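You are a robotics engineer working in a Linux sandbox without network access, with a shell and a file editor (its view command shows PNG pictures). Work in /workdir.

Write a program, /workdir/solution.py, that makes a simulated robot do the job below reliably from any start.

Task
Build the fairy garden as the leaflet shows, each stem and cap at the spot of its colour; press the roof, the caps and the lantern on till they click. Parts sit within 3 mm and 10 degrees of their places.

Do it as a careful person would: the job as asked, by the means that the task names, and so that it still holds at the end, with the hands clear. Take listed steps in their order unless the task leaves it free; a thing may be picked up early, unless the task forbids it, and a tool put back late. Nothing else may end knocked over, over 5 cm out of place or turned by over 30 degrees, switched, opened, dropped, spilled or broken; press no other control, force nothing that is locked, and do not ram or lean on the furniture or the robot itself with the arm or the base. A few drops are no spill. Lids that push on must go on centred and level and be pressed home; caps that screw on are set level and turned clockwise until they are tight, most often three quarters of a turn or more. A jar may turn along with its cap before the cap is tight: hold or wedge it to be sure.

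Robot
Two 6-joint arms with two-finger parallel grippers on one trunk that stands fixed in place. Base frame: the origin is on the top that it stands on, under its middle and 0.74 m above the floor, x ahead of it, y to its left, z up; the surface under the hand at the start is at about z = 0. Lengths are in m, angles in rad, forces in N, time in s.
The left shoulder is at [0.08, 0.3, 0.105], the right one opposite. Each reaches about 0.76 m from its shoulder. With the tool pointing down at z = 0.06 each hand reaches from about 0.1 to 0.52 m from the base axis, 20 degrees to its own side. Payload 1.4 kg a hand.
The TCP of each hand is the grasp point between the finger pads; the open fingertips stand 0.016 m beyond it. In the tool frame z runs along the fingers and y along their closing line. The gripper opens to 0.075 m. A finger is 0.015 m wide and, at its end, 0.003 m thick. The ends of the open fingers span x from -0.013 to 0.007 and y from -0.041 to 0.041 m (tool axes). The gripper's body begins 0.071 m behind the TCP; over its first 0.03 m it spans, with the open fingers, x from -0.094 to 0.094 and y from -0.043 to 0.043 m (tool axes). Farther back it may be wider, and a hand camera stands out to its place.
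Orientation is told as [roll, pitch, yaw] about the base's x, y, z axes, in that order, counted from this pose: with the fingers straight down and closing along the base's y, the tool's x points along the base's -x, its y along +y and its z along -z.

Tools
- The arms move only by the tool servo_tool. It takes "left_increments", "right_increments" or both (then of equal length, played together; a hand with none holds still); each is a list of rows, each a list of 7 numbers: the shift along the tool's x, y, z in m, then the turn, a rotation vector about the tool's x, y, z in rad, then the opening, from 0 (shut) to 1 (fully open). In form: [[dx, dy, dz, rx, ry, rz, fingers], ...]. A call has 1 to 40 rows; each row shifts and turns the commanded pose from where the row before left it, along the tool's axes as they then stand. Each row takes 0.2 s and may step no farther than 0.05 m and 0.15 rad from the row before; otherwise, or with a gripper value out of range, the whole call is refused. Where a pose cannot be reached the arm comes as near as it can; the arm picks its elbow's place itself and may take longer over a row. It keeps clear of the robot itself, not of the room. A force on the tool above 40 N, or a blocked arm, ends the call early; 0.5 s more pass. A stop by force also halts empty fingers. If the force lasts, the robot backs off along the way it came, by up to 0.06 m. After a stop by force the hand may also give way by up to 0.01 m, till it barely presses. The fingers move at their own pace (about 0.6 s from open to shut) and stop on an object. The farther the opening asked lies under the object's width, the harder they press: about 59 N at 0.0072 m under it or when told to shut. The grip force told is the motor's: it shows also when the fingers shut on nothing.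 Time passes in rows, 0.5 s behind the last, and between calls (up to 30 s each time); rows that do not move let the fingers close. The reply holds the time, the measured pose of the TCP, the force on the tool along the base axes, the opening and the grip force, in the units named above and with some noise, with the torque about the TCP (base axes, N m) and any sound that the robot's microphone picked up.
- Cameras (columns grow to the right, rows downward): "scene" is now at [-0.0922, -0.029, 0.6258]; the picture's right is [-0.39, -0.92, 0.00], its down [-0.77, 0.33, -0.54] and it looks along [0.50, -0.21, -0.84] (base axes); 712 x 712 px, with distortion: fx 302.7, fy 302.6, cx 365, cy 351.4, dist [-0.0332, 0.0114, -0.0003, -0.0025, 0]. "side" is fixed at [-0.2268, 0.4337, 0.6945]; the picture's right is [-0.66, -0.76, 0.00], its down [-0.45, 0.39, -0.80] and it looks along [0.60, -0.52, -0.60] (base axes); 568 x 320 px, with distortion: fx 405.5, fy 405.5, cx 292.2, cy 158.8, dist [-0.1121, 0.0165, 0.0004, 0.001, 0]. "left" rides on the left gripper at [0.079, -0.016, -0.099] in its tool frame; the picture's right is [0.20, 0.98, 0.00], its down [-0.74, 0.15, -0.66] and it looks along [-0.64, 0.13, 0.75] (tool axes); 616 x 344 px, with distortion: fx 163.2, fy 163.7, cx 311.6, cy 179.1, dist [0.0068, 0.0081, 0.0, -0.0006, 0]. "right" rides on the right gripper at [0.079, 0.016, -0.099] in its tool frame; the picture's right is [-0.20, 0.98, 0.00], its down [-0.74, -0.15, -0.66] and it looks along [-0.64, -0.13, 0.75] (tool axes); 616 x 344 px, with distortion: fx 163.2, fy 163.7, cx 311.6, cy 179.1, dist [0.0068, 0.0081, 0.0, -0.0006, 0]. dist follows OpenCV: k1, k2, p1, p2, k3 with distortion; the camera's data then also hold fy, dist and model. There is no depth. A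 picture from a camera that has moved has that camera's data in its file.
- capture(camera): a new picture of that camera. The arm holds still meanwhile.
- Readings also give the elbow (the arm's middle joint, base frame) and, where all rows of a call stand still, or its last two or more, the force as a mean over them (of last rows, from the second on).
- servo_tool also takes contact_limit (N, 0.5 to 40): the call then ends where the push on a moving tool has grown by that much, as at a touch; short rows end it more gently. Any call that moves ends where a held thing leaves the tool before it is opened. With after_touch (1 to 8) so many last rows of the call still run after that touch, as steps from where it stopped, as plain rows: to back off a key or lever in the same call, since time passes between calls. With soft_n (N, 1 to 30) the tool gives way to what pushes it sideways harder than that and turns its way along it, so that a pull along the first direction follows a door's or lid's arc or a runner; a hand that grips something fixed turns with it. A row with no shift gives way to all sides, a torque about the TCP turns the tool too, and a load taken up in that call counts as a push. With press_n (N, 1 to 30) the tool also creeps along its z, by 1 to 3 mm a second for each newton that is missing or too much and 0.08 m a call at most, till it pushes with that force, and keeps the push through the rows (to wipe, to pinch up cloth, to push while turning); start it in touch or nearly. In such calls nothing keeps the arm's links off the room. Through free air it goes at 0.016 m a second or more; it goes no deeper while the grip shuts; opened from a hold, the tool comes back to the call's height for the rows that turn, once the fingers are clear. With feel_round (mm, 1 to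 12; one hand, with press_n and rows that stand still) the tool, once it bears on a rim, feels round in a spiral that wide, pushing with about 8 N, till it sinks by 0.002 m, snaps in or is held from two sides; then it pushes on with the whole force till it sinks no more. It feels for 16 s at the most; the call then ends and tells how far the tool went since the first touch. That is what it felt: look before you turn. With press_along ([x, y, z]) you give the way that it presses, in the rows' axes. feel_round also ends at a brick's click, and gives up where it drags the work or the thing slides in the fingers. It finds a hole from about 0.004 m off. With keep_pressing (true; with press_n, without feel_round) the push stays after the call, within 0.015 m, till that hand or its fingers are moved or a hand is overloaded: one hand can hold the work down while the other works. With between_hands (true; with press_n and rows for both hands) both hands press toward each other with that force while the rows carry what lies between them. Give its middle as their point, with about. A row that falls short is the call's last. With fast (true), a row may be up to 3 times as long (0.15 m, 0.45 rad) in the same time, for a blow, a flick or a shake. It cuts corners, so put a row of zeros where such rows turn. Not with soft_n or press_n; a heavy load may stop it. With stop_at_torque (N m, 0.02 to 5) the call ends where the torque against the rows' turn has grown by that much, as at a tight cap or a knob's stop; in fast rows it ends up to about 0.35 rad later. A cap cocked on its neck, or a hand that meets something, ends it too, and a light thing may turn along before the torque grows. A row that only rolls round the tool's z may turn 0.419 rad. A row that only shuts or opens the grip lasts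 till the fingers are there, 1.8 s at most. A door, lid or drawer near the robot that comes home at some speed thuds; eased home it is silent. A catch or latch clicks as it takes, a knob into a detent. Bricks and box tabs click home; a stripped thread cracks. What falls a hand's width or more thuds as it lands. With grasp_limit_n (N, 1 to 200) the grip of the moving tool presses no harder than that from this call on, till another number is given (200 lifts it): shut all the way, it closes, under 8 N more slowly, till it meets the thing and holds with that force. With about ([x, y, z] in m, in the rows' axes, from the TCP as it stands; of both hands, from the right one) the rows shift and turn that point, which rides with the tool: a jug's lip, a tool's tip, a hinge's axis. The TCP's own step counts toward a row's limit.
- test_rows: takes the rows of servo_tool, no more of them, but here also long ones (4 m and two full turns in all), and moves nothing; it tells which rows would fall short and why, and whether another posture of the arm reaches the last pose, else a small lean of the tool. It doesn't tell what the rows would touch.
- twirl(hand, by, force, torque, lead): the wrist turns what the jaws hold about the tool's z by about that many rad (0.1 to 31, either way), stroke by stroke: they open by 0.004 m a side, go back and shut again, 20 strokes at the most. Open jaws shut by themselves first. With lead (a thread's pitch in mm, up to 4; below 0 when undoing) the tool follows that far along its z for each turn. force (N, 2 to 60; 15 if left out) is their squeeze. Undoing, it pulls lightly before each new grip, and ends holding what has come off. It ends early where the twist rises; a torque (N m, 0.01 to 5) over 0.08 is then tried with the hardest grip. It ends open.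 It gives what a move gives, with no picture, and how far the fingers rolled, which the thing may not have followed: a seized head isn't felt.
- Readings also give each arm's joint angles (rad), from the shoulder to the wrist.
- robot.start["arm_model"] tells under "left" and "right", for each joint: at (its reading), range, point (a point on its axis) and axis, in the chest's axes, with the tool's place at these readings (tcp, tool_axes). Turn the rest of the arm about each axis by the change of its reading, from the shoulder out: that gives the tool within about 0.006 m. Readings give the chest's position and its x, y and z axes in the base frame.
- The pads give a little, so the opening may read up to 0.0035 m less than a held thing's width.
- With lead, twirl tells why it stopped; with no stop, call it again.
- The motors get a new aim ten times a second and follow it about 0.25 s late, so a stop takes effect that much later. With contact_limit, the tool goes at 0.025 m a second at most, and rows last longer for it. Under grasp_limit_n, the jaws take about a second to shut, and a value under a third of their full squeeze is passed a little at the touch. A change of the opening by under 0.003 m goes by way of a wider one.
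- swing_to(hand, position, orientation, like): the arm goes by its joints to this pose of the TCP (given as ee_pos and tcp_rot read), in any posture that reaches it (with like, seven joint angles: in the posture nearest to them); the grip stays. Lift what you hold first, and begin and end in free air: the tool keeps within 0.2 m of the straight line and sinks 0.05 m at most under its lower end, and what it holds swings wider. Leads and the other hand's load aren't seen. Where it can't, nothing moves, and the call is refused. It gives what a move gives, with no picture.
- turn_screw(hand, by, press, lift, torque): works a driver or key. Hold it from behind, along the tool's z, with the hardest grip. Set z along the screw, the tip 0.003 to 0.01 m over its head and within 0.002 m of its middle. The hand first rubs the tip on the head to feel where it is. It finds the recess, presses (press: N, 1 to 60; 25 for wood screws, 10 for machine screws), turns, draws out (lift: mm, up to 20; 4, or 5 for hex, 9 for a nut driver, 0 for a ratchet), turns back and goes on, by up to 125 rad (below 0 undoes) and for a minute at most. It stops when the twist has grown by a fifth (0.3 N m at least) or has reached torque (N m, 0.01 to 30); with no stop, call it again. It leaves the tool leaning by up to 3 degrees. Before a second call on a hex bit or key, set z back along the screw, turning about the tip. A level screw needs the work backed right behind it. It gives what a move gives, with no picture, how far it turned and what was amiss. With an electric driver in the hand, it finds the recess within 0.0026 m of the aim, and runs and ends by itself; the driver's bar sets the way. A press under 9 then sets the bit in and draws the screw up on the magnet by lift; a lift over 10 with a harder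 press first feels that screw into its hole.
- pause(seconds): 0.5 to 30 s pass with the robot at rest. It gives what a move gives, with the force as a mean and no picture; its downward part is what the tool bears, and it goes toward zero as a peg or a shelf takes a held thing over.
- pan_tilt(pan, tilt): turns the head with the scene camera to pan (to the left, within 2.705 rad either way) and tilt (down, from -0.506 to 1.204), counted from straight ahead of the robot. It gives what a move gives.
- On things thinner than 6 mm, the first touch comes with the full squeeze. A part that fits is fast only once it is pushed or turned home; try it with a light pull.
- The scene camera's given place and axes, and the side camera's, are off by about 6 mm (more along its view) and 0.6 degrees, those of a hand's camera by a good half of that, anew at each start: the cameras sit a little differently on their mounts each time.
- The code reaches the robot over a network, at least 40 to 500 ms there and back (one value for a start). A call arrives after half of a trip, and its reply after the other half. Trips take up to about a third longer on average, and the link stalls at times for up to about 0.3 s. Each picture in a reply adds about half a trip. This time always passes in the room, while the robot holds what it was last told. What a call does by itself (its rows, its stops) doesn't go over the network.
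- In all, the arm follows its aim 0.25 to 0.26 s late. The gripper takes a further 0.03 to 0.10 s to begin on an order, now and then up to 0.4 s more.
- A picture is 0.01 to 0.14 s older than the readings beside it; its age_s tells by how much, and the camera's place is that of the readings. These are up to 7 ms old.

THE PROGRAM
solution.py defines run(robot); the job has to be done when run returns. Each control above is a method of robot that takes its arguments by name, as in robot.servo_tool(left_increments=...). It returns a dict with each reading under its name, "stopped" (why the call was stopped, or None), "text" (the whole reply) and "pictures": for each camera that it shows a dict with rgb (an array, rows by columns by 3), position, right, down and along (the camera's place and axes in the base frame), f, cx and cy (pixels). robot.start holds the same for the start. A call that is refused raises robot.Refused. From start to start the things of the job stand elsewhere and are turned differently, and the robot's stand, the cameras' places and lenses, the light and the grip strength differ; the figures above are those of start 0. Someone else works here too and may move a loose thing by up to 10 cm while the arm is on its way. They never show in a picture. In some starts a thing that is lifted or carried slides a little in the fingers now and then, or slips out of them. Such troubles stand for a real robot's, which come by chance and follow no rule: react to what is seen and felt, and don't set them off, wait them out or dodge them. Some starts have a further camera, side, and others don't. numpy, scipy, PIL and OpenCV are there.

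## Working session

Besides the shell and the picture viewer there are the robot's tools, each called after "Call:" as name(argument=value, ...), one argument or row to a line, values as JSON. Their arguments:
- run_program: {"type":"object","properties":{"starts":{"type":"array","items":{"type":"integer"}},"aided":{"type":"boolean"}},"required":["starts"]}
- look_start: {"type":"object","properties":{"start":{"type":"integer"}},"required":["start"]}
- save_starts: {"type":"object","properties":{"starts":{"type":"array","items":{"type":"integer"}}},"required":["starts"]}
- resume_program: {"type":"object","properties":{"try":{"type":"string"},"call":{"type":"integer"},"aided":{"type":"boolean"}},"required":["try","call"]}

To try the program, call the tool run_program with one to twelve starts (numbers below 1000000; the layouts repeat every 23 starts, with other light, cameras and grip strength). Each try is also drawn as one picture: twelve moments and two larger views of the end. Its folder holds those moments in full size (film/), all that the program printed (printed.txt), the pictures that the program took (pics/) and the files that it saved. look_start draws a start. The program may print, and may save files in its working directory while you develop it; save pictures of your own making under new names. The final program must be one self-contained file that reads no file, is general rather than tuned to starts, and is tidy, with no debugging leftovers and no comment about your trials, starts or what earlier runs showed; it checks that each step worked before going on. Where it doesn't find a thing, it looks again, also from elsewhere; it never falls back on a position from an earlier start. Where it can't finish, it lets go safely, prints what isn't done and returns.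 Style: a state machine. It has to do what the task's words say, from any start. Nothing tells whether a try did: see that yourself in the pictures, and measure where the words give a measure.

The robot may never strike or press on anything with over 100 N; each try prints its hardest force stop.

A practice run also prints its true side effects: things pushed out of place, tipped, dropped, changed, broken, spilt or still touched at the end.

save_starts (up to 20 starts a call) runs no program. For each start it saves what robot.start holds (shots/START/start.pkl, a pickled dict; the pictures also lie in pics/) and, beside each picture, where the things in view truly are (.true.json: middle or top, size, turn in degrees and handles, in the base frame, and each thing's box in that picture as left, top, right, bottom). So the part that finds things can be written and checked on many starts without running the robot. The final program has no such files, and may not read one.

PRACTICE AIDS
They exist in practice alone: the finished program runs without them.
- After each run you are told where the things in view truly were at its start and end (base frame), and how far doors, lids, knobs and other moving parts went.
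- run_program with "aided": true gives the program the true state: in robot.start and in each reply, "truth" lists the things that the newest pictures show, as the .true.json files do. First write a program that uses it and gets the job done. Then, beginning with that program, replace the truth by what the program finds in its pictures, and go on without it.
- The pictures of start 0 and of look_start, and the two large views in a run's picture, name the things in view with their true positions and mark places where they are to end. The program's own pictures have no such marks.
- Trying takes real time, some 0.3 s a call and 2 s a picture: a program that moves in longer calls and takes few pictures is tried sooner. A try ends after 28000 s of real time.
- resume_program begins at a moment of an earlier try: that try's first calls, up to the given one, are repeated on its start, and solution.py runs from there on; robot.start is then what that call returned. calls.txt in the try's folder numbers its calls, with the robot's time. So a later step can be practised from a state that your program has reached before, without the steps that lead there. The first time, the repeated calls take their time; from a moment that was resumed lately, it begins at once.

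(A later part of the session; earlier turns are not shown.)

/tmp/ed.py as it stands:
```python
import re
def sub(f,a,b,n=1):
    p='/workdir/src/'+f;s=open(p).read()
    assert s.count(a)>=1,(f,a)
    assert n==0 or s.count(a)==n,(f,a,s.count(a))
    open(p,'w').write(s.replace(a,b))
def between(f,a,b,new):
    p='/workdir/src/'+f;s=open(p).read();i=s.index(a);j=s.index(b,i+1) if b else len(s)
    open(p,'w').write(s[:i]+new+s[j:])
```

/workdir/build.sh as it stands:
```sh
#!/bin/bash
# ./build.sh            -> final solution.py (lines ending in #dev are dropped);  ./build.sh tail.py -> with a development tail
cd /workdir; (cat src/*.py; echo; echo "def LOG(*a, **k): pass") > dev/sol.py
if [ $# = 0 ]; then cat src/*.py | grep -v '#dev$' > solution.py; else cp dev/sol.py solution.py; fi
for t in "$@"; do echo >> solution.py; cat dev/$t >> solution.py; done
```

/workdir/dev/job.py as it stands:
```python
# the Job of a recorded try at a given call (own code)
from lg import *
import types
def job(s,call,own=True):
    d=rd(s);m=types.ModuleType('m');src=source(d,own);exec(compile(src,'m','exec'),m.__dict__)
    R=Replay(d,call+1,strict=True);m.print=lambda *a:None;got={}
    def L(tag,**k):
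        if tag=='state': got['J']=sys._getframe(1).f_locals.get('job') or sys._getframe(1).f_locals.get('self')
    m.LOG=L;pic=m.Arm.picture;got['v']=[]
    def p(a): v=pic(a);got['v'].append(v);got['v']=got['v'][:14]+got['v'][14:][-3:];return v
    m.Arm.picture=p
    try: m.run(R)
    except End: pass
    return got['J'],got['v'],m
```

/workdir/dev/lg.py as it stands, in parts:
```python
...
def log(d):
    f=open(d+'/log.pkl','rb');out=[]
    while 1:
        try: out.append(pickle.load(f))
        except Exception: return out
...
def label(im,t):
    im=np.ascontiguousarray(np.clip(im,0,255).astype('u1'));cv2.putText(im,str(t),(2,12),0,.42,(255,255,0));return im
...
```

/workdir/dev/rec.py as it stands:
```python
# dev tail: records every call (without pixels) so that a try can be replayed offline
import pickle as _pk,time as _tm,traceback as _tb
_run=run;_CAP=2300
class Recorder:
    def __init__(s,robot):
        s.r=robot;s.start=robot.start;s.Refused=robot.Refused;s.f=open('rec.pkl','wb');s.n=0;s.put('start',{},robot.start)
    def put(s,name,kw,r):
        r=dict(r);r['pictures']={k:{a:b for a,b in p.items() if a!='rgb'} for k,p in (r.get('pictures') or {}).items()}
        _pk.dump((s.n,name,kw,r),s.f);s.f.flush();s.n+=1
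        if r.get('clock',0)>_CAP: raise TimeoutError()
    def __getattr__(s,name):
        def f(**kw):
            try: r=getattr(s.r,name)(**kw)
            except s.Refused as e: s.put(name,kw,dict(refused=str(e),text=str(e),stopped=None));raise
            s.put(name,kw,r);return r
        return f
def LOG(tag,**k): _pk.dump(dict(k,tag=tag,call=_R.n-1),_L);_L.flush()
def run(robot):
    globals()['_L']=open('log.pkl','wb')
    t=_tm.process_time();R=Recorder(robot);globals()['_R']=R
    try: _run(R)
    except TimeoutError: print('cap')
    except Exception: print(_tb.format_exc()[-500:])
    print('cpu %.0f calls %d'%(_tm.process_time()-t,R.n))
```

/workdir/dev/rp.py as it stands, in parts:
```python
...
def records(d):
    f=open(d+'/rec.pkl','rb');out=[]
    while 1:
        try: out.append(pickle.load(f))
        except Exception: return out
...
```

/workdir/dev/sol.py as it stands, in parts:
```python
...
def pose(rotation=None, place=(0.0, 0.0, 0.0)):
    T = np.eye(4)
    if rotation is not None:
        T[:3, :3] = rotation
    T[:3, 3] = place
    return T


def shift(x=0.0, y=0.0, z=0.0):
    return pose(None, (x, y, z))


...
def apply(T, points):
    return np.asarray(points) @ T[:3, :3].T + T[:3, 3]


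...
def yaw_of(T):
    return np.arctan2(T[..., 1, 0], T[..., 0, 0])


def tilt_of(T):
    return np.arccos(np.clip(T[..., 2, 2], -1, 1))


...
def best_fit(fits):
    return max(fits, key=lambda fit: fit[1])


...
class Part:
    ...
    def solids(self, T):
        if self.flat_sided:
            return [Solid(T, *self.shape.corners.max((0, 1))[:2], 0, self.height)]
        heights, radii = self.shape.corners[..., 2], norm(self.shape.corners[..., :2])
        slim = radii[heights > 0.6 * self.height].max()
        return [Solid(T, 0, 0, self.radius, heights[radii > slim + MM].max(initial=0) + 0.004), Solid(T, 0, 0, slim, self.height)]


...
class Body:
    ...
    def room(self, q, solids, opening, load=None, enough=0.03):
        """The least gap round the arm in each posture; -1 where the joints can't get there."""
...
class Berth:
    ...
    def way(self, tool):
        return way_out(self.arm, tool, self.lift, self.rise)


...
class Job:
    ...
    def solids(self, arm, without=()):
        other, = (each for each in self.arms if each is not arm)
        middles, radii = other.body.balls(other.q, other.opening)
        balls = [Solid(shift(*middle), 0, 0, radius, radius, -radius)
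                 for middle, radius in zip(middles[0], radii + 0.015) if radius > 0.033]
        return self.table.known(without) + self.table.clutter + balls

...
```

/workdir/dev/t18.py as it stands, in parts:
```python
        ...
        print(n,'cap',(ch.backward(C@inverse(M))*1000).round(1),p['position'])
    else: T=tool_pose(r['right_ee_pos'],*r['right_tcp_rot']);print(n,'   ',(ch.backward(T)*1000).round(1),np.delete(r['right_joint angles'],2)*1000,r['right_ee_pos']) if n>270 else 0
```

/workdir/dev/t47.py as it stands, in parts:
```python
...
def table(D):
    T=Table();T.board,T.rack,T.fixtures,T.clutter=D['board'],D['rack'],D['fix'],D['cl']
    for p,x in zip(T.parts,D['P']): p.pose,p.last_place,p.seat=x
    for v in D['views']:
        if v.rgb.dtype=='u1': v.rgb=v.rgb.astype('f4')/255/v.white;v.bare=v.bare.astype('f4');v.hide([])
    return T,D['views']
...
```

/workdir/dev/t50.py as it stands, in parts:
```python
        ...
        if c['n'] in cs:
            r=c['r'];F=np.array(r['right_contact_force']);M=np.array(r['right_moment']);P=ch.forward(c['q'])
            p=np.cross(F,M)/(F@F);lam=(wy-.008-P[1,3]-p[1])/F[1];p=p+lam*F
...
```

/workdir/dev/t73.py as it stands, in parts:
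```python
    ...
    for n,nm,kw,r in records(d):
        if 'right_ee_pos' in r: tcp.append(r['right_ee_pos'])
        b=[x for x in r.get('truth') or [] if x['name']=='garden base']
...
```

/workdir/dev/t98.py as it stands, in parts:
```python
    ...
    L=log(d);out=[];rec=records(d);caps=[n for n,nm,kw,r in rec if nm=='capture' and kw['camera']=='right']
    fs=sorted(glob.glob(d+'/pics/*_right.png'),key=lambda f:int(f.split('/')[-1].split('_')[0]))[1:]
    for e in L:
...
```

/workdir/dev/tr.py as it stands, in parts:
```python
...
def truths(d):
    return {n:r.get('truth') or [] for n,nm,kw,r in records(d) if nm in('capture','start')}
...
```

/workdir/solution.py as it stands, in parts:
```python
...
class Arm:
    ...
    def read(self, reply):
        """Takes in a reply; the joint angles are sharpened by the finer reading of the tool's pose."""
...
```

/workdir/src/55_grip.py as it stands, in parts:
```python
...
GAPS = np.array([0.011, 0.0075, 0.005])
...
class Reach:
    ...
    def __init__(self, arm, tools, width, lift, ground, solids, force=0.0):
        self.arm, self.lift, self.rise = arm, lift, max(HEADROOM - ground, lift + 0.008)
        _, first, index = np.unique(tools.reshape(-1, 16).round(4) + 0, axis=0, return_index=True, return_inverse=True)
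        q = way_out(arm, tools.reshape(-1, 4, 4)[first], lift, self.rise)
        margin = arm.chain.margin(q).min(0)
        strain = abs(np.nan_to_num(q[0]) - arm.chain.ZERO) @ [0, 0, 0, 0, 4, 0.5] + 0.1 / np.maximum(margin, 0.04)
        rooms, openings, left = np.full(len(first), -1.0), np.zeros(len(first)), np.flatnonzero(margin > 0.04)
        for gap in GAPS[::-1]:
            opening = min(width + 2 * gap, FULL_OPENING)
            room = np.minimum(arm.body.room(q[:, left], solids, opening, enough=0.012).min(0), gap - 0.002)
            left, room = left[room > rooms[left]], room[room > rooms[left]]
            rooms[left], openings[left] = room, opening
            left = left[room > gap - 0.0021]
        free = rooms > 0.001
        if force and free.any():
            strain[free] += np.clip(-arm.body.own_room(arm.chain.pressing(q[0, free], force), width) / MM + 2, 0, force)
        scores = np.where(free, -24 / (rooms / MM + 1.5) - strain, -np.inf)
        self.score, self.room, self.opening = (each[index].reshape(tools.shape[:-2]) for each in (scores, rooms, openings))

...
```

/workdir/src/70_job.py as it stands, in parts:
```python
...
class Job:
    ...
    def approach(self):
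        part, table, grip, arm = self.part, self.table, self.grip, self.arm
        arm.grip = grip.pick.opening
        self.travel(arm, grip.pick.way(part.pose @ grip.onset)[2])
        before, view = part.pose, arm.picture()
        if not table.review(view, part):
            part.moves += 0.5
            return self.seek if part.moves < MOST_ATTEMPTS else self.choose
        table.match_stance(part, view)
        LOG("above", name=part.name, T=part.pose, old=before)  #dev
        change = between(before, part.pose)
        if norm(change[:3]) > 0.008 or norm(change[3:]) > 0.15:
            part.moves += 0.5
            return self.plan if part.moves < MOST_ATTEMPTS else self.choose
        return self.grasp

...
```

Call:
run_program(
  starts=[232,239,245,246,234,250],
  aided=true,
)

```text
start 232: the program ran to its end; ended at 877 s after 454 calls; force stops 0; side effects: none; picture: runs/035_start232/film.png
truly, at the start (base frame, m): garden base middle [0.293, -0.344, 0.015], turned -86.0 degrees; electric tea light middle [0.208, -0.131, 0.017], turned -113.0 degrees; lower storey middle [0.287, -0.139, 0.023], turned -84.0 degrees; upper storey middle [0.391, -0.146, 0.019], turned -98.0 degrees; chimney pot middle [0.392, -0.056, 0.01], turned -92.0 degrees; cottage door middle [0.227, -0.044, 0.025], turned -94.0 degrees; picket fence middle [0.267, -0.046, 0.021], turned -94.0 degrees; picket fence middle [0.307, -0.049, 0.021], turned -94.0 degrees; picket fence middle [0.347, -0.051, 0.021], turned -94.0 degrees; tall stem middle [0.44, -0.43, 0.03], turned -64.0 degrees; medium stem middle [0.44, -0.495, 0.023], turned -98.0 degrees; short stem middle [0.393, -0.588, 0.016], turned -87.0 degrees; lamp post middle [0.501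, -0.558, 0.033], turned -114.0 degrees; tree stump middle [0.477, -0.692, 0.01], turned -127.0 degrees; little bridge middle [0.129, -0.518, 0.016], turned -68.0 degrees; cottage roof middle [0.471, -0.027, 0.032], turned -89.0 degrees
truly, at the end (base frame, m): garden base middle [0.293, -0.344, 0.015], turned -86.0 degrees; electric tea light middle [0.208, -0.131, 0.017], turned -113.0 degrees; lower storey middle [0.287, -0.139, 0.023], turned -84.0 degrees; upper storey middle [0.391, -0.146, 0.019], turned -98.0 degrees; chimney pot middle [0.392, -0.056, 0.01], turned -92.0 degrees; cottage door middle [0.227, -0.044, 0.025], turned -94.0 degrees; picket fence middle [0.267, -0.046, 0.021], turned -94.0 degrees; picket fence middle [0.307, -0.049, 0.021], turned -94.0 degrees; picket fence middle [0.347, -0.051, 0.021], turned -94.0 degrees; tall stem middle [0.352, -0.392, 0.05], turned -58.0 degrees; medium stem middle [0.353, -0.452, 0.043], turned -93.0 degrees; short stem middle [0.294, -0.452, 0.036], turned -66.0 degrees; lamp post middle [0.501, -0.558, 0.033], turned -114.0 degrees; tree stump middle [0.477, -0.692, 0.01], turned -127.0 degrees; little bridge middle [0.129, -0.518, 0.016], turned -68.0 degrees; cottage roof middle [0.471, -0.027, 0.032], turned -89.0 degrees
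145 purple cap 0>81 0
177 purple cap 180>110 1.0
192 purple cap 110>34 1.5
216 purple cap 0>0 2.0
252 yellow cap 0>81 0
281 yellow cap 150>180 1.0
316 yellow cap 180>120 3.5
331 yellow cap 120>51 4.0
354 yellow cap 0>0 4.5
383 blue cap 0>81 0
left ['blue cap']
cpu 114 calls 455

start 239: the program ran to its end; ended at 986 s after 437 calls; force stops 0; side effects: none; picture: runs/035_start239/film.png
truly, at the start (base frame, m): garden base middle [0.335, -0.39, 0.015], turned -90.0 degrees; electric tea light middle [0.141, -0.323, 0.017], turned -67.0 degrees; lower storey middle [0.297, -0.179, 0.023], turned -70.0 degrees; upper storey middle [0.38, -0.175, 0.019], turned -89.0 degrees; chimney pot middle [0.463, -0.183, 0.01], turned -86.0 degrees; cottage door middle [0.127, -0.092, 0.025], turned -84.0 degrees; picket fence middle [0.167, -0.088, 0.021], turned -84.0 degrees; picket fence middle [0.207, -0.084, 0.021], turned -84.0 degrees; picket fence middle [0.247, -0.079, 0.021], turned -84.0 degrees; tall stem middle [0.364, -0.588, 0.03], turned -82.0 degrees; medium stem middle [0.336, -0.689, 0.023], turned -104.0 degrees; short stem middle [0.257, -0.667, 0.016], turned -112.0 degrees; lamp post middle [0.439, -0.569, 0.033], turned -74.0 degrees; tree stump middle [0.528, -0.691, 0.01], turned -76.0 degrees; little bridge middle [0.129, -0.528, 0.016], turned -85.0 degrees; cottage roof middle [0.39, -0.072, 0.032], turned -92.0 degrees
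truly, at the end (base frame, m): garden base middle [0.335, -0.39, 0.015], turned -90.0 degrees; electric tea light middle [0.141, -0.323, 0.017], turned -67.0 degrees; lower storey middle [0.297, -0.179, 0.023], turned -70.0 degrees; upper storey middle [0.38, -0.175, 0.019], turned -89.0 degrees; chimney pot middle [0.463, -0.183, 0.01], turned -86.0 degrees; cottage door middle [0.127, -0.092, 0.025], turned -84.0 degrees; picket fence middle [0.167, -0.088, 0.021], turned -84.0 degrees; picket fence middle [0.207, -0.084, 0.021], turned -84.0 degrees; picket fence middle [0.247, -0.079, 0.021], turned -84.0 degrees; tall stem middle [0.391, -0.442, 0.05], turned -67.0 degrees; medium stem middle [0.387, -0.502, 0.043], turned -73.0 degrees; short stem middle [0.33, -0.498, 0.036], turned -96.0 degrees; lamp post middle [0.439, -0.569, 0.033], turned -74.0 degrees; tree stump middle [0.528, -0.691, 0.01], turned -76.0 degrees; little bridge middle [0.129, -0.528, 0.016], turned -85.0 degrees; cottage roof middle [0.39, -0.072, 0.032], turned -92.0 degrees
132 purple cap 0>81 0
160 purple cap 180>120 1.0
178 purple cap 120>52 1.5
205 purple cap 0>0 2.0
234 yellow cap 0>81 0
260 yellow cap 150>100 1.0
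277 yellow cap 100>34 1.5
301 yellow cap 0>0 2.0
329 blue cap 0>81 0
356 blue cap 180>120 1.0
372 blue cap 120>50 1.5
398 blue cap 0>0 2.0
left []
cpu 54 calls 438

start 245: the program ran to its end; ended at 784 s after 432 calls; force stops 0; side effects: none; picture: runs/035_start245/film.png
truly, at the start (base frame, m): garden base middle [0.293, -0.286, 0.015], turned -91.0 degrees; electric tea light middle [0.102, -0.137, 0.017], turned -55.0 degrees; lower storey middle [0.277, -0.093, 0.023], turned -72.0 degrees; upper storey middle [0.37, -0.09, 0.019], turned -79.0 degrees; chimney pot middle [0.46, -0.207, 0.01], turned -78.0 degrees; cottage door middle [0.212, 0.001, 0.025], turned -75.0 degrees; picket fence middle [0.25, 0.011, 0.021], turned -75.0 degrees; picket fence middle [0.289, 0.022, 0.021], turned -75.0 degrees; picket fence middle [0.328, 0.032, 0.021], turned -75.0 degrees; tall stem middle [0.459, -0.441, 0.03], turned -105.0 degrees; medium stem middle [0.382, -0.561, 0.023], turned -86.0 degrees; short stem middle [0.445, -0.609, 0.016], turned -58.0 degrees; lamp post middle [0.384, -0.517, 0.033], turned -92.0 degrees; tree stump middle [0.547, -0.582, 0.01], turned -66.0 degrees; little bridge middle [0.149, -0.431, 0.016], turned -79.0 degrees; cottage roof middle [0.419, 0.025, 0.032], turned -91.0 degrees
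truly, at the end (base frame, m): garden base middle [0.293, -0.286, 0.015], turned -91.0 degrees; electric tea light middle [0.102, -0.137, 0.017], turned -55.0 degrees; lower storey middle [0.277, -0.093, 0.023], turned -72.0 degrees; upper storey middle [0.37, -0.09, 0.019], turned -79.0 degrees; chimney pot middle [0.46, -0.207, 0.01], turned -78.0 degrees; cottage door middle [0.212, 0.001, 0.025], turned -75.0 degrees; picket fence middle [0.25, 0.011, 0.021], turned -75.0 degrees; picket fence middle [0.289, 0.022, 0.021], turned -75.0 degrees; picket fence middle [0.328, 0.032, 0.021], turned -75.0 degrees; tall stem middle [0.348, -0.339, 0.05], turned -91.0 degrees; medium stem middle [0.343, -0.399, 0.043], turned -56.0 degrees; short stem middle [0.285, -0.394, 0.036], turned -46.0 degrees; lamp post middle [0.384, -0.517, 0.033], turned -92.0 degrees; tree stump middle [0.547, -0.582, 0.01], turned -66.0 degrees; little bridge middle [0.149, -0.431, 0.016], turned -79.0 degrees; cottage roof middle [0.419, 0.025, 0.032], turned -91.0 degrees
129 purple cap 0>81 0
160 purple cap 150>100 1.5
180 purple cap 100>34 2.5
204 purple cap 0>0 3.0
229 yellow cap 0>81 0
257 yellow cap 180>120 1.0
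273 yellow cap 120>51 1.5
297 yellow cap 0>0 2.0
324 blue cap 0>81 0
351 blue cap 150>110 1.0
368 blue cap 110>33 1.5
396 blue cap 0>0 2.0
left []
cpu 62 calls 433

start 246: the program ran to its end; ended at 770 s after 429 calls; force stops 0; side effects: none; picture: runs/035_start246/film.png
truly, at the start (base frame, m): garden base middle [0.342, -0.291, 0.015], turned -98.0 degrees; electric tea light middle [0.182, -0.132, 0.017], turned -55.0 degrees; lower storey middle [0.285, -0.086, 0.023], turned -94.0 degrees; upper storey middle [0.399, -0.093, 0.019], turned -90.0 degrees; chimney pot middle [0.523, -0.09, 0.01], turned -69.0 degrees; cottage door middle [0.107, 0.025, 0.025], turned -89.0 degrees; picket fence middle [0.147, 0.026, 0.021], turned -89.0 degrees; picket fence middle [0.187, 0.026, 0.021], turned -89.0 degrees; picket fence middle [0.227, 0.027, 0.021], turned -89.0 degrees; tall stem middle [0.349, -0.473, 0.03], turned -87.0 degrees; medium stem middle [0.261, -0.533, 0.023], turned -70.0 degrees; short stem middle [0.319, -0.63, 0.016], turned -62.0 degrees; lamp post middle [0.385, -0.53, 0.033], turned -72.0 degrees; tree stump middle [0.454, -0.627, 0.01], turned -85.0 degrees; little bridge middle [0.164, -0.539, 0.016], turned -79.0 degrees; cottage roof middle [0.352, 0.007, 0.032], turned -89.0 degrees
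truly, at the end (base frame, m): garden base middle [0.342, -0.291, 0.015], turned -98.0 degrees; electric tea light middle [0.182, -0.132, 0.017], turned -55.0 degrees; lower storey middle [0.285, -0.086, 0.023], turned -94.0 degrees; upper storey middle [0.391, -0.093, 0.019], turned -91.0 degrees; chimney pot middle [0.523, -0.09, 0.01], turned -69.0 degrees; cottage door middle [0.107, 0.025, 0.025], turned -89.0 degrees; picket fence middle [0.147, 0.026, 0.021], turned -89.0 degrees; picket fence middle [0.187, 0.026, 0.021], turned -89.0 degrees; picket fence middle [0.227, 0.027, 0.021], turned -89.0 degrees; tall stem middle [0.39, -0.35, 0.05], turned -65.0 degrees; medium stem middle [0.378, -0.409, 0.043], turned -45.0 degrees; short stem middle [0.321, -0.397, 0.036], turned -40.0 degrees; lamp post middle [0.385, -0.53, 0.033], turned -72.0 degrees; tree stump middle [0.454, -0.627, 0.01], turned -85.0 degrees; little bridge middle [0.164, -0.539, 0.016], turned -79.0 degrees; cottage roof middle [0.352, 0.007, 0.032], turned -89.0 degrees
129 purple cap 0>81 0
158 purple cap 150>120 1.5
174 purple cap 120>52 2.0
199 purple cap 0>0 2.5
227 yellow cap 0>81 0
256 yellow cap 180>120 1.0
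272 yellow cap 120>51 1.5
295 yellow cap 0>0 2.0
321 blue cap 0>81 0
348 blue cap 180>120 1.0
368 blue cap 120>50 2.0
392 blue cap 0>0 2.5
left []
cpu 73 calls 430

start 234: the program ran to its end; ended at 809 s after 441 calls; force stops 0; side effects: none; picture: runs/035_start234/film.png
truly, at the start (base frame, m): garden base middle [0.347, -0.288, 0.015], turned -91.0 degrees; electric tea light middle [0.101, -0.147, 0.017], turned -118.0 degrees; lower storey middle [0.31, -0.101, 0.023], turned -89.0 degrees; upper storey middle [0.4, -0.097, 0.019], turned -79.0 degrees; chimney pot middle [0.457, -0.077, 0.01], turned -92.0 degrees; cottage door middle [0.205, 0.01, 0.025], turned -94.0 degrees; picket fence middle [0.244, 0.007, 0.021], turned -94.0 degrees; picket fence middle [0.284, 0.004, 0.021], turned -94.0 degrees; picket fence middle [0.324, 0.001, 0.021], turned -94.0 degrees; tall stem middle [0.265, -0.485, 0.03], turned -53.0 degrees; medium stem middle [0.362, -0.527, 0.023], turned -108.0 degrees; short stem middle [0.315, -0.577, 0.016], turned -114.0 degrees; lamp post middle [0.448, -0.492, 0.033], turned -107.0 degrees; tree stump middle [0.572, -0.584, 0.01], turned -122.0 degrees; little bridge middle [0.172, -0.522, 0.016], turned -77.0 degrees; cottage roof middle [0.436, 0.023, 0.032], turned -79.0 degrees
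truly, at the end (base frame, m): garden base middle [0.347, -0.288, 0.015], turned -91.0 degrees; electric tea light middle [0.101, -0.147, 0.017], turned -118.0 degrees; lower storey middle [0.31, -0.101, 0.023], turned -89.0 degrees; upper storey middle [0.4, -0.097, 0.019], turned -79.0 degrees; chimney pot middle [0.457, -0.077, 0.01], turned -92.0 degrees; cottage door middle [0.205, 0.01, 0.025], turned -94.0 degrees; picket fence middle [0.244, 0.007, 0.021], turned -94.0 degrees; picket fence middle [0.284, 0.004, 0.021], turned -94.0 degrees; picket fence middle [0.324, 0.001, 0.021], turned -94.0 degrees; tall stem middle [0.402, -0.341, 0.05], turned -25.0 degrees; medium stem middle [0.397, -0.401, 0.043], turned -93.0 degrees; short stem middle [0.339, -0.396, 0.036], turned -86.0 degrees; lamp post middle [0.448, -0.492, 0.033], turned -107.0 degrees; tree stump middle [0.572, -0.584, 0.01], turned -122.0 degrees; little bridge middle [0.172, -0.522, 0.016], turned -77.0 degrees; cottage roof middle [0.436, 0.023, 0.032], turned -79.0 degrees
141 purple cap 0>81 0
168 purple cap 150>120 1.0
184 purple cap 120>52 1.5
213 purple cap 0>0 2.0
239 yellow cap 0>81 0
267 yellow cap 150>100 1.0
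283 yellow cap 100>34 1.5
307 yellow cap 0>0 2.0
333 blue cap 0>81 0
360 blue cap 150>100 1.0
376 blue cap 100>33 1.5
408 blue cap 0>0 2.0
left []
cpu 53 calls 442

start 250: the program ran to its end; ended at 910 s after 451 calls; force stops 0; side effects: none; picture: runs/035_start250/film.png
truly, at the start (base frame, m): garden base middle [0.325, -0.294, 0.015], turned -92.0 degrees; electric tea light middle [0.124, -0.099, 0.017], turned -82.0 degrees; lower storey middle [0.296, -0.109, 0.023], turned -90.0 degrees; upper storey middle [0.399, -0.082, 0.019], turned -77.0 degrees; chimney pot middle [0.48, -0.194, 0.01], turned -120.0 degrees; cottage door middle [0.201, 0.005, 0.025], turned -82.0 degrees; picket fence middle [0.241, 0.011, 0.021], turned -82.0 degrees; picket fence middle [0.28, 0.017, 0.021], turned -82.0 degrees; picket fence middle [0.32, 0.022, 0.021], turned -82.0 degrees; tall stem middle [0.363, -0.48, 0.03], turned -109.0 degrees; medium stem middle [0.364, -0.567, 0.023], turned -84.0 degrees; short stem middle [0.413, -0.616, 0.016], turned -118.0 degrees; lamp post middle [0.412, -0.497, 0.033], turned -109.0 degrees; tree stump middle [0.526, -0.502, 0.01], turned -70.0 degrees; little bridge middle [0.205, -0.517, 0.016], turned -82.0 degrees; cottage roof middle [0.41, 0.01, 0.032], turned -90.0 degrees
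truly, at the end (base frame, m): garden base middle [0.325, -0.294, 0.015], turned -92.0 degrees; electric tea light middle [0.124, -0.099, 0.017], turned -82.0 degrees; lower storey middle [0.296, -0.109, 0.023], turned -90.0 degrees; upper storey middle [0.399, -0.082, 0.019], turned -77.0 degrees; chimney pot middle [0.48, -0.194, 0.01], turned -120.0 degrees; cottage door middle [0.201, 0.005, 0.025], turned -82.0 degrees; picket fence middle [0.241, 0.011, 0.021], turned -82.0 degrees; picket fence middle [0.28, 0.017, 0.021], turned -82.0 degrees; picket fence middle [0.32, 0.022, 0.021], turned -82.0 degrees; tall stem middle [0.379, -0.348, 0.05], turned -79.0 degrees; medium stem middle [0.373, -0.408, 0.043], turned -54.0 degrees; short stem middle [0.315, -0.402, 0.036], turned -90.0 degrees; lamp post middle [0.376, -0.501, 0.008], turned -81.0 degrees; tree stump middle [0.526, -0.502, 0.01], turned -70.0 degrees; little bridge middle [0.205, -0.517, 0.016], turned -82.0 degrees; cottage roof middle [0.41, 0.01, 0.032], turned -90.0 degrees
133 purple cap 0>81 0
171 purple cap 150>100 1.5
188 purple cap 100>34 2.0
212 purple cap 0>0 2.5
240 yellow cap 0>81 0
272 yellow cap 180>120 1.5
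289 yellow cap 120>51 2.0
314 yellow cap 0>0 2.5
345 blue cap 0>81 0
374 blue cap 150>100 1.0
390 blue cap 100>33 1.5
416 blue cap 0>0 2.0
left []
cpu 68 calls 452
```

```bash
cd /workdir/dev; export OMP_NUM_THREADS=1 OPENBLAS_NUM_THREADS=1; cat > t102.py <<'E'
from tr import *
d='../runs/035_start232'
for e in log(d):
    if 270<e['call']<320 or e['call']>395:
        if e['tag']=='stance': F=e['fits'];T,q=best_fit(F);print(e['call'],'S cur %.0f/%.0f %.2f best %.0f/%.0f %.2f'%(np.degrees(tilt_of(F[0][0])),np.degrees(yaw_of(F[0][0])),F[0][1],np.degrees(tilt_of(T)),np.degrees(yaw_of(T)),q),T[:2,3].round(3))
        if e['tag']=='grip': print('    grip %.0f > %.0f'%(e['score'],np.degrees(tilt_of(e['roll']))),end=' ')
d='../runs/035_start250';last=None
for n,T in truths(d).items():
    for x in T:
        if x['name']=='lamp post' and (x['centre'],x['tilt'])!=last: last=(x['centre'],x['tilt']);print(n,last,'prev seen',locals().get('m'))
        if x['name']=='lamp post': m=n
print([(e['call'],e['state']) for e in log(d) if e['tag']=='state' and 125<e['call']<220])
E
python3 t102.py
```

```text
    grip -8 > 0 278 S cur 0/-90 0.86 best 150/67 1.37 [ 0.325 -0.552]
    grip -16 > 180 280 S cur 150/61 1.56 best 150/61 1.56 [ 0.326 -0.552]
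    grip -8 > 0 306 S cur 0/-90 1.10 best 120/39 1.76 [ 0.315 -0.601]
    grip -18 > 110 309 S cur 120/11 1.73 best 120/11 1.73 [ 0.317 -0.599]
    grip -18 > 110 311 S cur 120/-19 1.85 best 120/-19 1.85 [ 0.32 -0.6 ]
    grip -12 > 110 313 S cur 120/-15 0.91 best 180/-17 2.05 [ 0.318 -0.605]
    grip -11 > 120 315 S cur 180/-17 1.38 best 180/-17 1.38 [ 0.32  -0.606]
    grip -8 > 0 407 S cur 0/-90 1.28 best 150/70 1.64 [ 0.297 -0.634]
    grip -10 > 180 409 S cur 150/101 1.51 best 150/101 1.51 [ 0.298 -0.635]
    grip -18 > 120 411 S cur 150/54 1.58 best 150/54 1.58 [ 0.298 -0.634]
    grip -9 > 180 413 S cur 150/87 1.74 best 150/87 1.74 [ 0.296 -0.635]
    grip -10 > 180 416 S cur 150/123 1.47 best 150/123 1.47 [ 0.298 -0.635]
    grip -14 > 110 418 S cur 150/75 0.94 best 150/75 0.94 [ 0.298 -0.635]
    grip -10 > 180 420 S cur 150/105 1.61 best 150/105 1.61 [ 0.297 -0.635]
    grip -17 > 120 423 S cur 150/50 1.98 best 150/50 1.98 [ 0.299 -0.633]
    grip -9 > 180 425 S cur 150/86 2.07 best 150/86 2.07 [ 0.297 -0.635]
    grip -10 > 180 427 S cur 150/122 1.66 best 150/122 1.66 [ 0.298 -0.635]
    grip -14 > 110 429 S cur 150/77 1.27 best 150/77 1.27 [ 0.298 -0.635]
    grip -10 > 180 432 S cur 150/112 1.79 best 150/112 1.79 [ 0.297 -0.636]
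    grip -17 > 110 434 S cur 150/72 1.75 best 150/72 1.75 [ 0.297 -0.634]
    grip -10 > 180 437 S cur 150/104 2.01 best 150/104 2.01 [ 0.297 -0.635]
    grip -17 > 120 439 S cur 150/49 2.31 best 150/49 2.31 [ 0.298 -0.633]
    grip -9 > 180 441 S cur 150/87 2.39 best 150/87 2.39 [ 0.297 -0.635]
    grip -10 > 180 444 S cur 150/123 2.03 best 150/123 2.03 [ 0.298 -0.635]
0 ([0.412, -0.497, 0.033], 0) prev seen None
139 ([0.375, -0.5, 0.008], 95) prev seen 132
248 ([0.376, -0.502, 0.01], 93) prev seen 239
259 ([0.376, -0.501, 0.008], 95) prev seen 248
[(126, 'release'), (129, 'verify'), (130, 'choose'), (130, '_p'), (130, 'get_ready'), (130, 'approach'), (132, '_g'), (140, 'carry'), (141, 'set_down'), (145, 'release'), (147, 'choose'), (147, 'seek'), (155, '_p'), (155, 'get_ready'), (155, 'approach'), (158, 'seek'), (166, '_p'), (166, 'get_ready'), (166, 'approach'), (168, '_p'), (168, 'get_ready'), (168, 'approach'), (170, '_g'), (178, 'carry'), (179, 'set_down'), (183, 'release'), (185, 'choose'), (185, '_p'), (185, 'get_ready'), (185, 'approach'), (187, '_g'), (194, 'carry'), (195, 'set_down'), (199, 'release'), (201, 'choose'), (201, 'seek'), (209, '_p'), (209, 'get_ready'), (209, 'approach'), (211, '_g'), (218, 'carry')]
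```

```bash
cd /workdir/dev; export OMP_NUM_THREADS=1 OPENBLAS_NUM_THREADS=1; cat > t103.py <<'E'
from tr import *
d='../runs/035_start250';L=log(d);rec=records(d)
for e in L:
    if e.get('name')=='lamp post' and e['tag'] in('found','review') and e['call']<150: print(e['call'],e['tag'],round(e['quality'],2),e['T'][:3,3].round(3))
    if 129<e['call']<141 and e['tag'] in('grip','above','grasp'): print(e['call'],e['tag'],{k:(v.round(3).tolist() if hasattr(v,'round') else v) for k,v in e.items() if k in('rooms','score','T','tool','opening')})
caps=[n for n,nm,kw,r in rec if nm=='capture' and kw['camera']=='right']
fs=sorted(glob.glob(d+'/pics/*_right.png'),key=lambda f:int(f.split('/')[-1].split('_')[0]))[1:]
cv2.imwrite('a.png',np.hstack([label(cv2.imread(fs[caps.index(c)]),str(c)) for c in caps if 130<c<141]))
for n,nm,kw,r in rec:
    if 130<n<141 and nm!='capture': print(n,nm,r['right_ee_pos'],r['right_tcp_rot'],r['right_contact_force'],[l for l in r['text'].split('\n') if 'ound' in l or 'heard' in l])
E
python3 t103.py
```

```text
43 found 0.97 [ 0.414 -0.497  0.   ]
45 review 1.02 [ 0.413 -0.497  0.   ]
72 review 1.02 [ 0.415 -0.494  0.   ]
130 grip {'score': -13.487, 'rooms': (np.float64(0.003), np.float64(0.009))}
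132 above {'T': [[0.0, 1.0, 0.0, 0.262], [-1.0, 0.0, 0.0, -0.49], [0.0, 0.0, 1.0, 0.0], [0.0, 0.0, 0.0, 1.0]]}
138 grasp {'tool': [[-0.826, -0.005, -0.563, 0.267], [-0.003, 1.0, -0.005, -0.49], [0.563, -0.003, -0.826, 0.019], [0.0, 0.0, 0.0, 1.0]], 'opening': 0.041}
131 servo_tool [0.3461, -0.5207, 0.0623] [-0.168, 0.321, -0.059] [-4.1, 2.5, -2.8] []
133 servo_tool [0.2616, -0.4949, 0.0437] [-0.044, 0.559, -0.007] [-1.5, 2.1, -0.3] []
134 servo_tool [0.2623, -0.4962, 0.0428] [-0.051, 0.553, -0.01] [1.5, 0.1, -1.4] []
135 swing_to [0.2623, -0.4962, 0.0429] [-0.051, 0.553, -0.01] [0.3, -0.7, -0.9] []
136 servo_tool [0.2629, -0.4967, 0.0185] [-0.05, 0.555, -0.014] [-0.2, 0.6, -1.4] []
137 servo_tool [0.2626, -0.4964, 0.017] [-0.049, 0.56, -0.012] [-2.1, 1.0, 0.5] []
138 servo_tool [0.2627, -0.4964, 0.0172] [-0.049, 0.56, -0.011] [1.4, -0.6, 0.2] []
140 servo_tool [0.3449, -0.5204, 0.0641] [-0.175, 0.314, -0.07] [-4.1, 1.3, -1.9] []
```

View /workdir/dev/a.png

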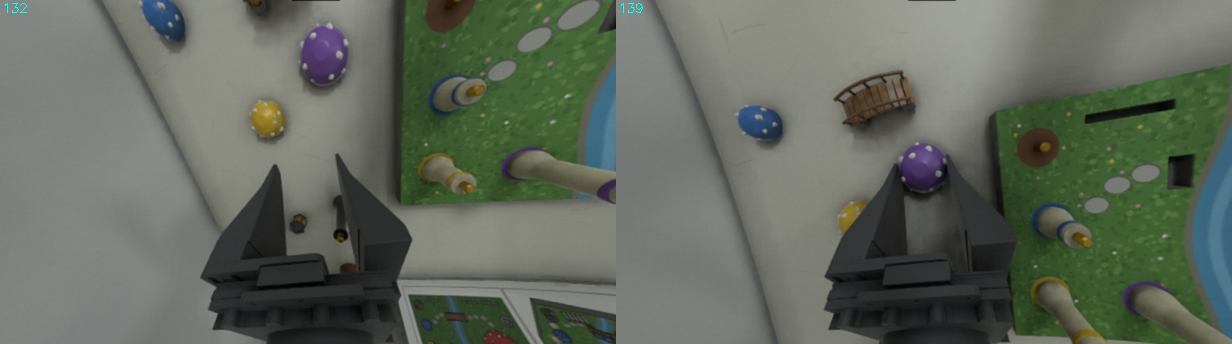

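```bash
cd /workdir/dev; export OMP_NUM_THREADS=1 OPENBLAS_NUM_THREADS=1; cat > t104.py <<'E'
from job import *
J,_,m=job('250',132)
g=J.grip;q=g.pick.way(J.part.pose@g.onset);post=[p for p in J.table.parts if p.name=='lamp post'][0]
print(J.part.name,(J.arm.body.room(np.linspace(q[1],q[2],13),post.solids(post.pose),g.pick.opening)*1000).round(1))
E
python3 t104.py & (cd /workdir; ./build.sh rec.py; cd dev; timeout 500 python3 bench.py "range(23)" "[0]" > /tmp/b_old.txt); wait; cat /tmp/b_old.txt | cut -c1-260
```

```text
0/0 cpu 13  [roof r-10 p-0.60] [short stem r-8 p-0.60] [blue cap r-11 p-0.60] LEFT []
1/0 cpu 13  [short stem r-12 p-0.60] [blue cap r-17 p-0.75] LEFT []
2/0 cpu 12  [roof r-8 p-0.60] [lamp post r-10 p-0.60] [blue cap r-13 p-0.75] [stump r-14 p-0.75] LEFT []
3/0 cpu 13  [door l-12 p-0.05] [tea light l-6 p-0.15] [lower storey l-6 p-0.15] [upper storey l-6 p-0.15] [roof l-8 p-0.45] [chimney pot l-9 p-0.30] [bridge r-11 p-0.05 STOP] [fence l-9 p0.00] [fence l-6 p-0.05] [fence r-16 p-0.55] LEFT []
4/0 cpu 12  [blue cap r-11 p-0.60] [stump r-9 p-0.60] LEFT []
5/0 cpu 13  [roof r-12 p-0.75] LEFT []
6/0 cpu 13  [door l-12 p-0.05] [tea light l-6 p-0.15] [lower storey l-6 p-0.15] [upper storey l-6 p-0.15] [roof l-7 p-0.30] [chimney pot l-9 p-0.30] [short stem r-15 p-0.75] [bridge r-7 p-0.05 STOP] [fence l-9 p0.00] [fence l-8 p0.10] [fence l-14 p0.10] LEFT [
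7/0 cpu 13  LEFT []
8/0 cpu 14  [yellow cap l-17 p0.15 STOP] LEFT []
9/0 cpu 13  [tea light r-16 p0.45] [lamp post r-8 p-0.60] [blue cap r-13 p-0.75] [stump r-10 p-0.75] LEFT []
10/0 cpu 13  [stump r-12 p-0.60] LEFT []
11/0 cpu 13  [stump r-10 p-0.60] LEFT []
12/0 cpu 12  [roof r-9 p-0.60] [short stem r-11 p-0.60] [stump r-11 p-0.60] LEFT []
13/0 cpu 11  [roof r-8 p-0.60] [lantern r-12 p-0.60] [blue cap r-12 p-0.75] [stump r-9 p-0.60] LEFT []
14/0 cpu 12  [roof r-8 p-0.60] [blue cap r-13 p-0.75] [stump r-8 p-0.60] LEFT []
15/0 cpu 12  [lantern r-14 p-0.60] [blue cap r-11 p-0.60] [stump r-11 p-0.60] LEFT []
16/0 cpu 13  [short stem r-10 p-0.60] [stump r-11 p-0.60] [bridge r-11 p-0.55] LEFT []
17/0 cpu 12  [blue cap r-12 p-0.75] [stump r-10 p-0.60] LEFT []
18/0 cpu 16  [roof r-9 p-0.60] [lantern r-11 p-0.60] [blue cap r-11 p-0.60] [stump r-14 p-0.75 STOP] [bridge r-7 p-0.05 STOP] LEFT []
19/0 cpu 13  [blue cap r-11 p-0.60] [stump r-10 p-0.60] LEFT []
20/0 cpu 13  [blue cap r-11 p-0.60] LEFT []
21/0 cpu 13  [roof r-11 p-0.75] [short stem r-13 p-0.75] [bridge r-13 p-0.55] LEFT []
22/0 cpu 13  [roof r-8 p-0.60] [blue cap r-12 p-0.60] [stump r-17 p-0.75] LEFT []Traceback (most recent call last):
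  File "/workdir/dev/t104.py", line 2, in <module>
    J,_,m=job('250',132)
          ~~~^^^^^^^^^^^
  File "/workdir/dev/job.py", line 12, in job
    try: m.run(R)
         ~~~~~^^^
  File "m", line 2542, in run
  File "m", line 2566, in _g
NameError: name '_R' is not defined. Did you mean: '_i'?
```

```bash
cd /tmp && cat > e13.py <<'E'
from ed import *
sub('55_grip.py','''        for gap in GAPS[::-1]:
''','''        path = np.r_[q[:1], np.linspace(q[1], q[2], 5)]
        for gap in GAPS[::-1]:
''')
sub('55_grip.py','arm.body.room(q[:, left], solids','arm.body.room(path[:, left], solids')
sub('70_job.py','''        change = between(before, part.pose)
''','''        if part.domed and tilt_of(before) > 2.4 and before[:3, 2] @ part.pose[:3, 2] > 0.88:
            part.pose = shift(*apply(part.pose, part.middle) - apply(before, part.middle)) @ before
        change = between(before, part.pose)
''')
E
python3 e13.py; cd /workdir; ./build.sh rec.py; cd dev; export OMP_NUM_THREADS=1 OPENBLAS_NUM_THREADS=1; sed -i 's/m.LOG=L;pic/m._R=types.SimpleNamespace(n=0);m.LOG=L;pic/' job.py; python3 t104.py & timeout 560 python3 bench.py "range(23)" "[0]" > /tmp/b_new.txt; wait; diff <(sed 's/cpu [0-9]*//' /tmp/b_old.txt) <(sed 's/cpu [0-9]*//' /tmp/b_new.txt); cut -d' ' -f3 /tmp/b_new.txt | xargs
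```

```text
purple cap [12.1  6.8  2.5 -1.2 -1.7  1.   4.4  8.2 13.1 15.4 16.  16.4 15.2]
4c4
< 3/0   [door l-12 p-0.05] [tea light l-6 p-0.15] [lower storey l-6 p-0.15] [upper storey l-6 p-0.15] [roof l-8 p-0.45] [chimney pot l-9 p-0.30] [bridge r-11 p-0.05 STOP] [fence l-9 p0.00] [fence l-6 p-0.05] [fence r-16 p-0.55] LEFT []
---
> 3/0   [door l-12 p-0.05] [tea light l-6 p-0.15] [lower storey l-6 p-0.15] [upper storey l-6 p-0.15] [roof l-8 p-0.45] [chimney pot l-9 p-0.30] [bridge r-11 p-0.05 STOP] [fence l-9 p0.00] [fence l-6 p-0.05] [fence l-8 p-0.05 STOP] [fence l-8 p-0.35] LEFT []
19c19
< 18/0   [roof r-9 p-0.60] [lantern r-11 p-0.60] [blue cap r-11 p-0.60] [stump r-14 p-0.75 STOP] [bridge r-7 p-0.05 STOP] LEFT []
---
> 18/0   [roof r-9 p-0.60] [lantern r-11 p-0.60] [blue cap r-11 p-0.60] [stump r-14 p-0.75 STOP] [bridge r-8 p-0.05 STOP] LEFT []
16 17 16 17 16 16 16 15 19 15 17 16 15 13 15 15 15 15 19 15 15 15 15
```

```bash
cd /tmp && cat > e14.py <<'E'
from ed import *
sub('70_job.py','''        if part.domed and tilt_of(before) > 2.4 and before[:3, 2] @ part.pose[:3, 2] > 0.88:
''','''        if part.domed and tilt_of(before) > 2.4 and before[:3, 2] @ part.pose[:3, 2] > 0.88:
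            # The slant of a cap on its dome shows poorly, and the pads square it anyway.
''')
E
python3 e14.py; cd /workdir; ./build.sh; cat > dev/tidy.py <<'E'
import ast,re,collections
s=open('/workdir/solution.py').read();t=ast.parse(s)
print('lines',s.count('\n'),'long',[i+1 for i,l in enumerate(s.split('\n')) if len(l)>132],'dev',re.findall(r'LOG|#dev|open\(|pickle|truth',s))
w=collections.Counter(re.findall(r'[A-Za-z_]\w*',s))
names={n.name for n in ast.walk(t) if isinstance(n,(ast.FunctionDef,ast.ClassDef))}|{n.id for n in ast.walk(t) if isinstance(n,ast.Name) and isinstance(n.ctx,ast.Store)}|{n.attr for n in ast.walk(t) if isinstance(n,ast.Attribute) and isinstance(n.ctx,ast.Store)}
print('once',[n for n in names if w[n]<2])
for f in ast.walk(t):
    if isinstance(f,ast.FunctionDef):
        st={n.id for n in ast.walk(f) if isinstance(n,ast.Name) and isinstance(n.ctx,ast.Store)}|{a.arg for a in f.args.args};ld={n.id for n in ast.walk(f) if isinstance(n,ast.Name) and isinstance(n.ctx,ast.Load)}
        if st-ld-{'_','self'}: print(f.name,st-ld-{'_','self'})
E
python3 dev/tidy.py; cd dev; export OMP_NUM_THREADS=1 OPENBLAS_NUM_THREADS=1; (timeout 500 python3 bench.py "range(12)" "[1]" > /tmp/o1 & timeout 500 python3 bench.py "range(12,23)" "[1]" > /tmp/o2; wait); cat /tmp/o1 /tmp/o2 | grep -c "LEFT \[\]"; cat /tmp/o1 /tmp/o2 | grep '!\|LEFT \[.[a-z]' | cut -c1-400
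```

```text
lines 2525 long [] dev []
once []
23
```

```bash
cd /workdir; rm -rf /tmp/src036; cp -r src /tmp/src036; cp solution.py /tmp/solution036.py; rm -f /tmp/caps.pkl; df -h /workdir | tail -1
```

```text
/dev/vda        252G   14G   68G  17% /
```

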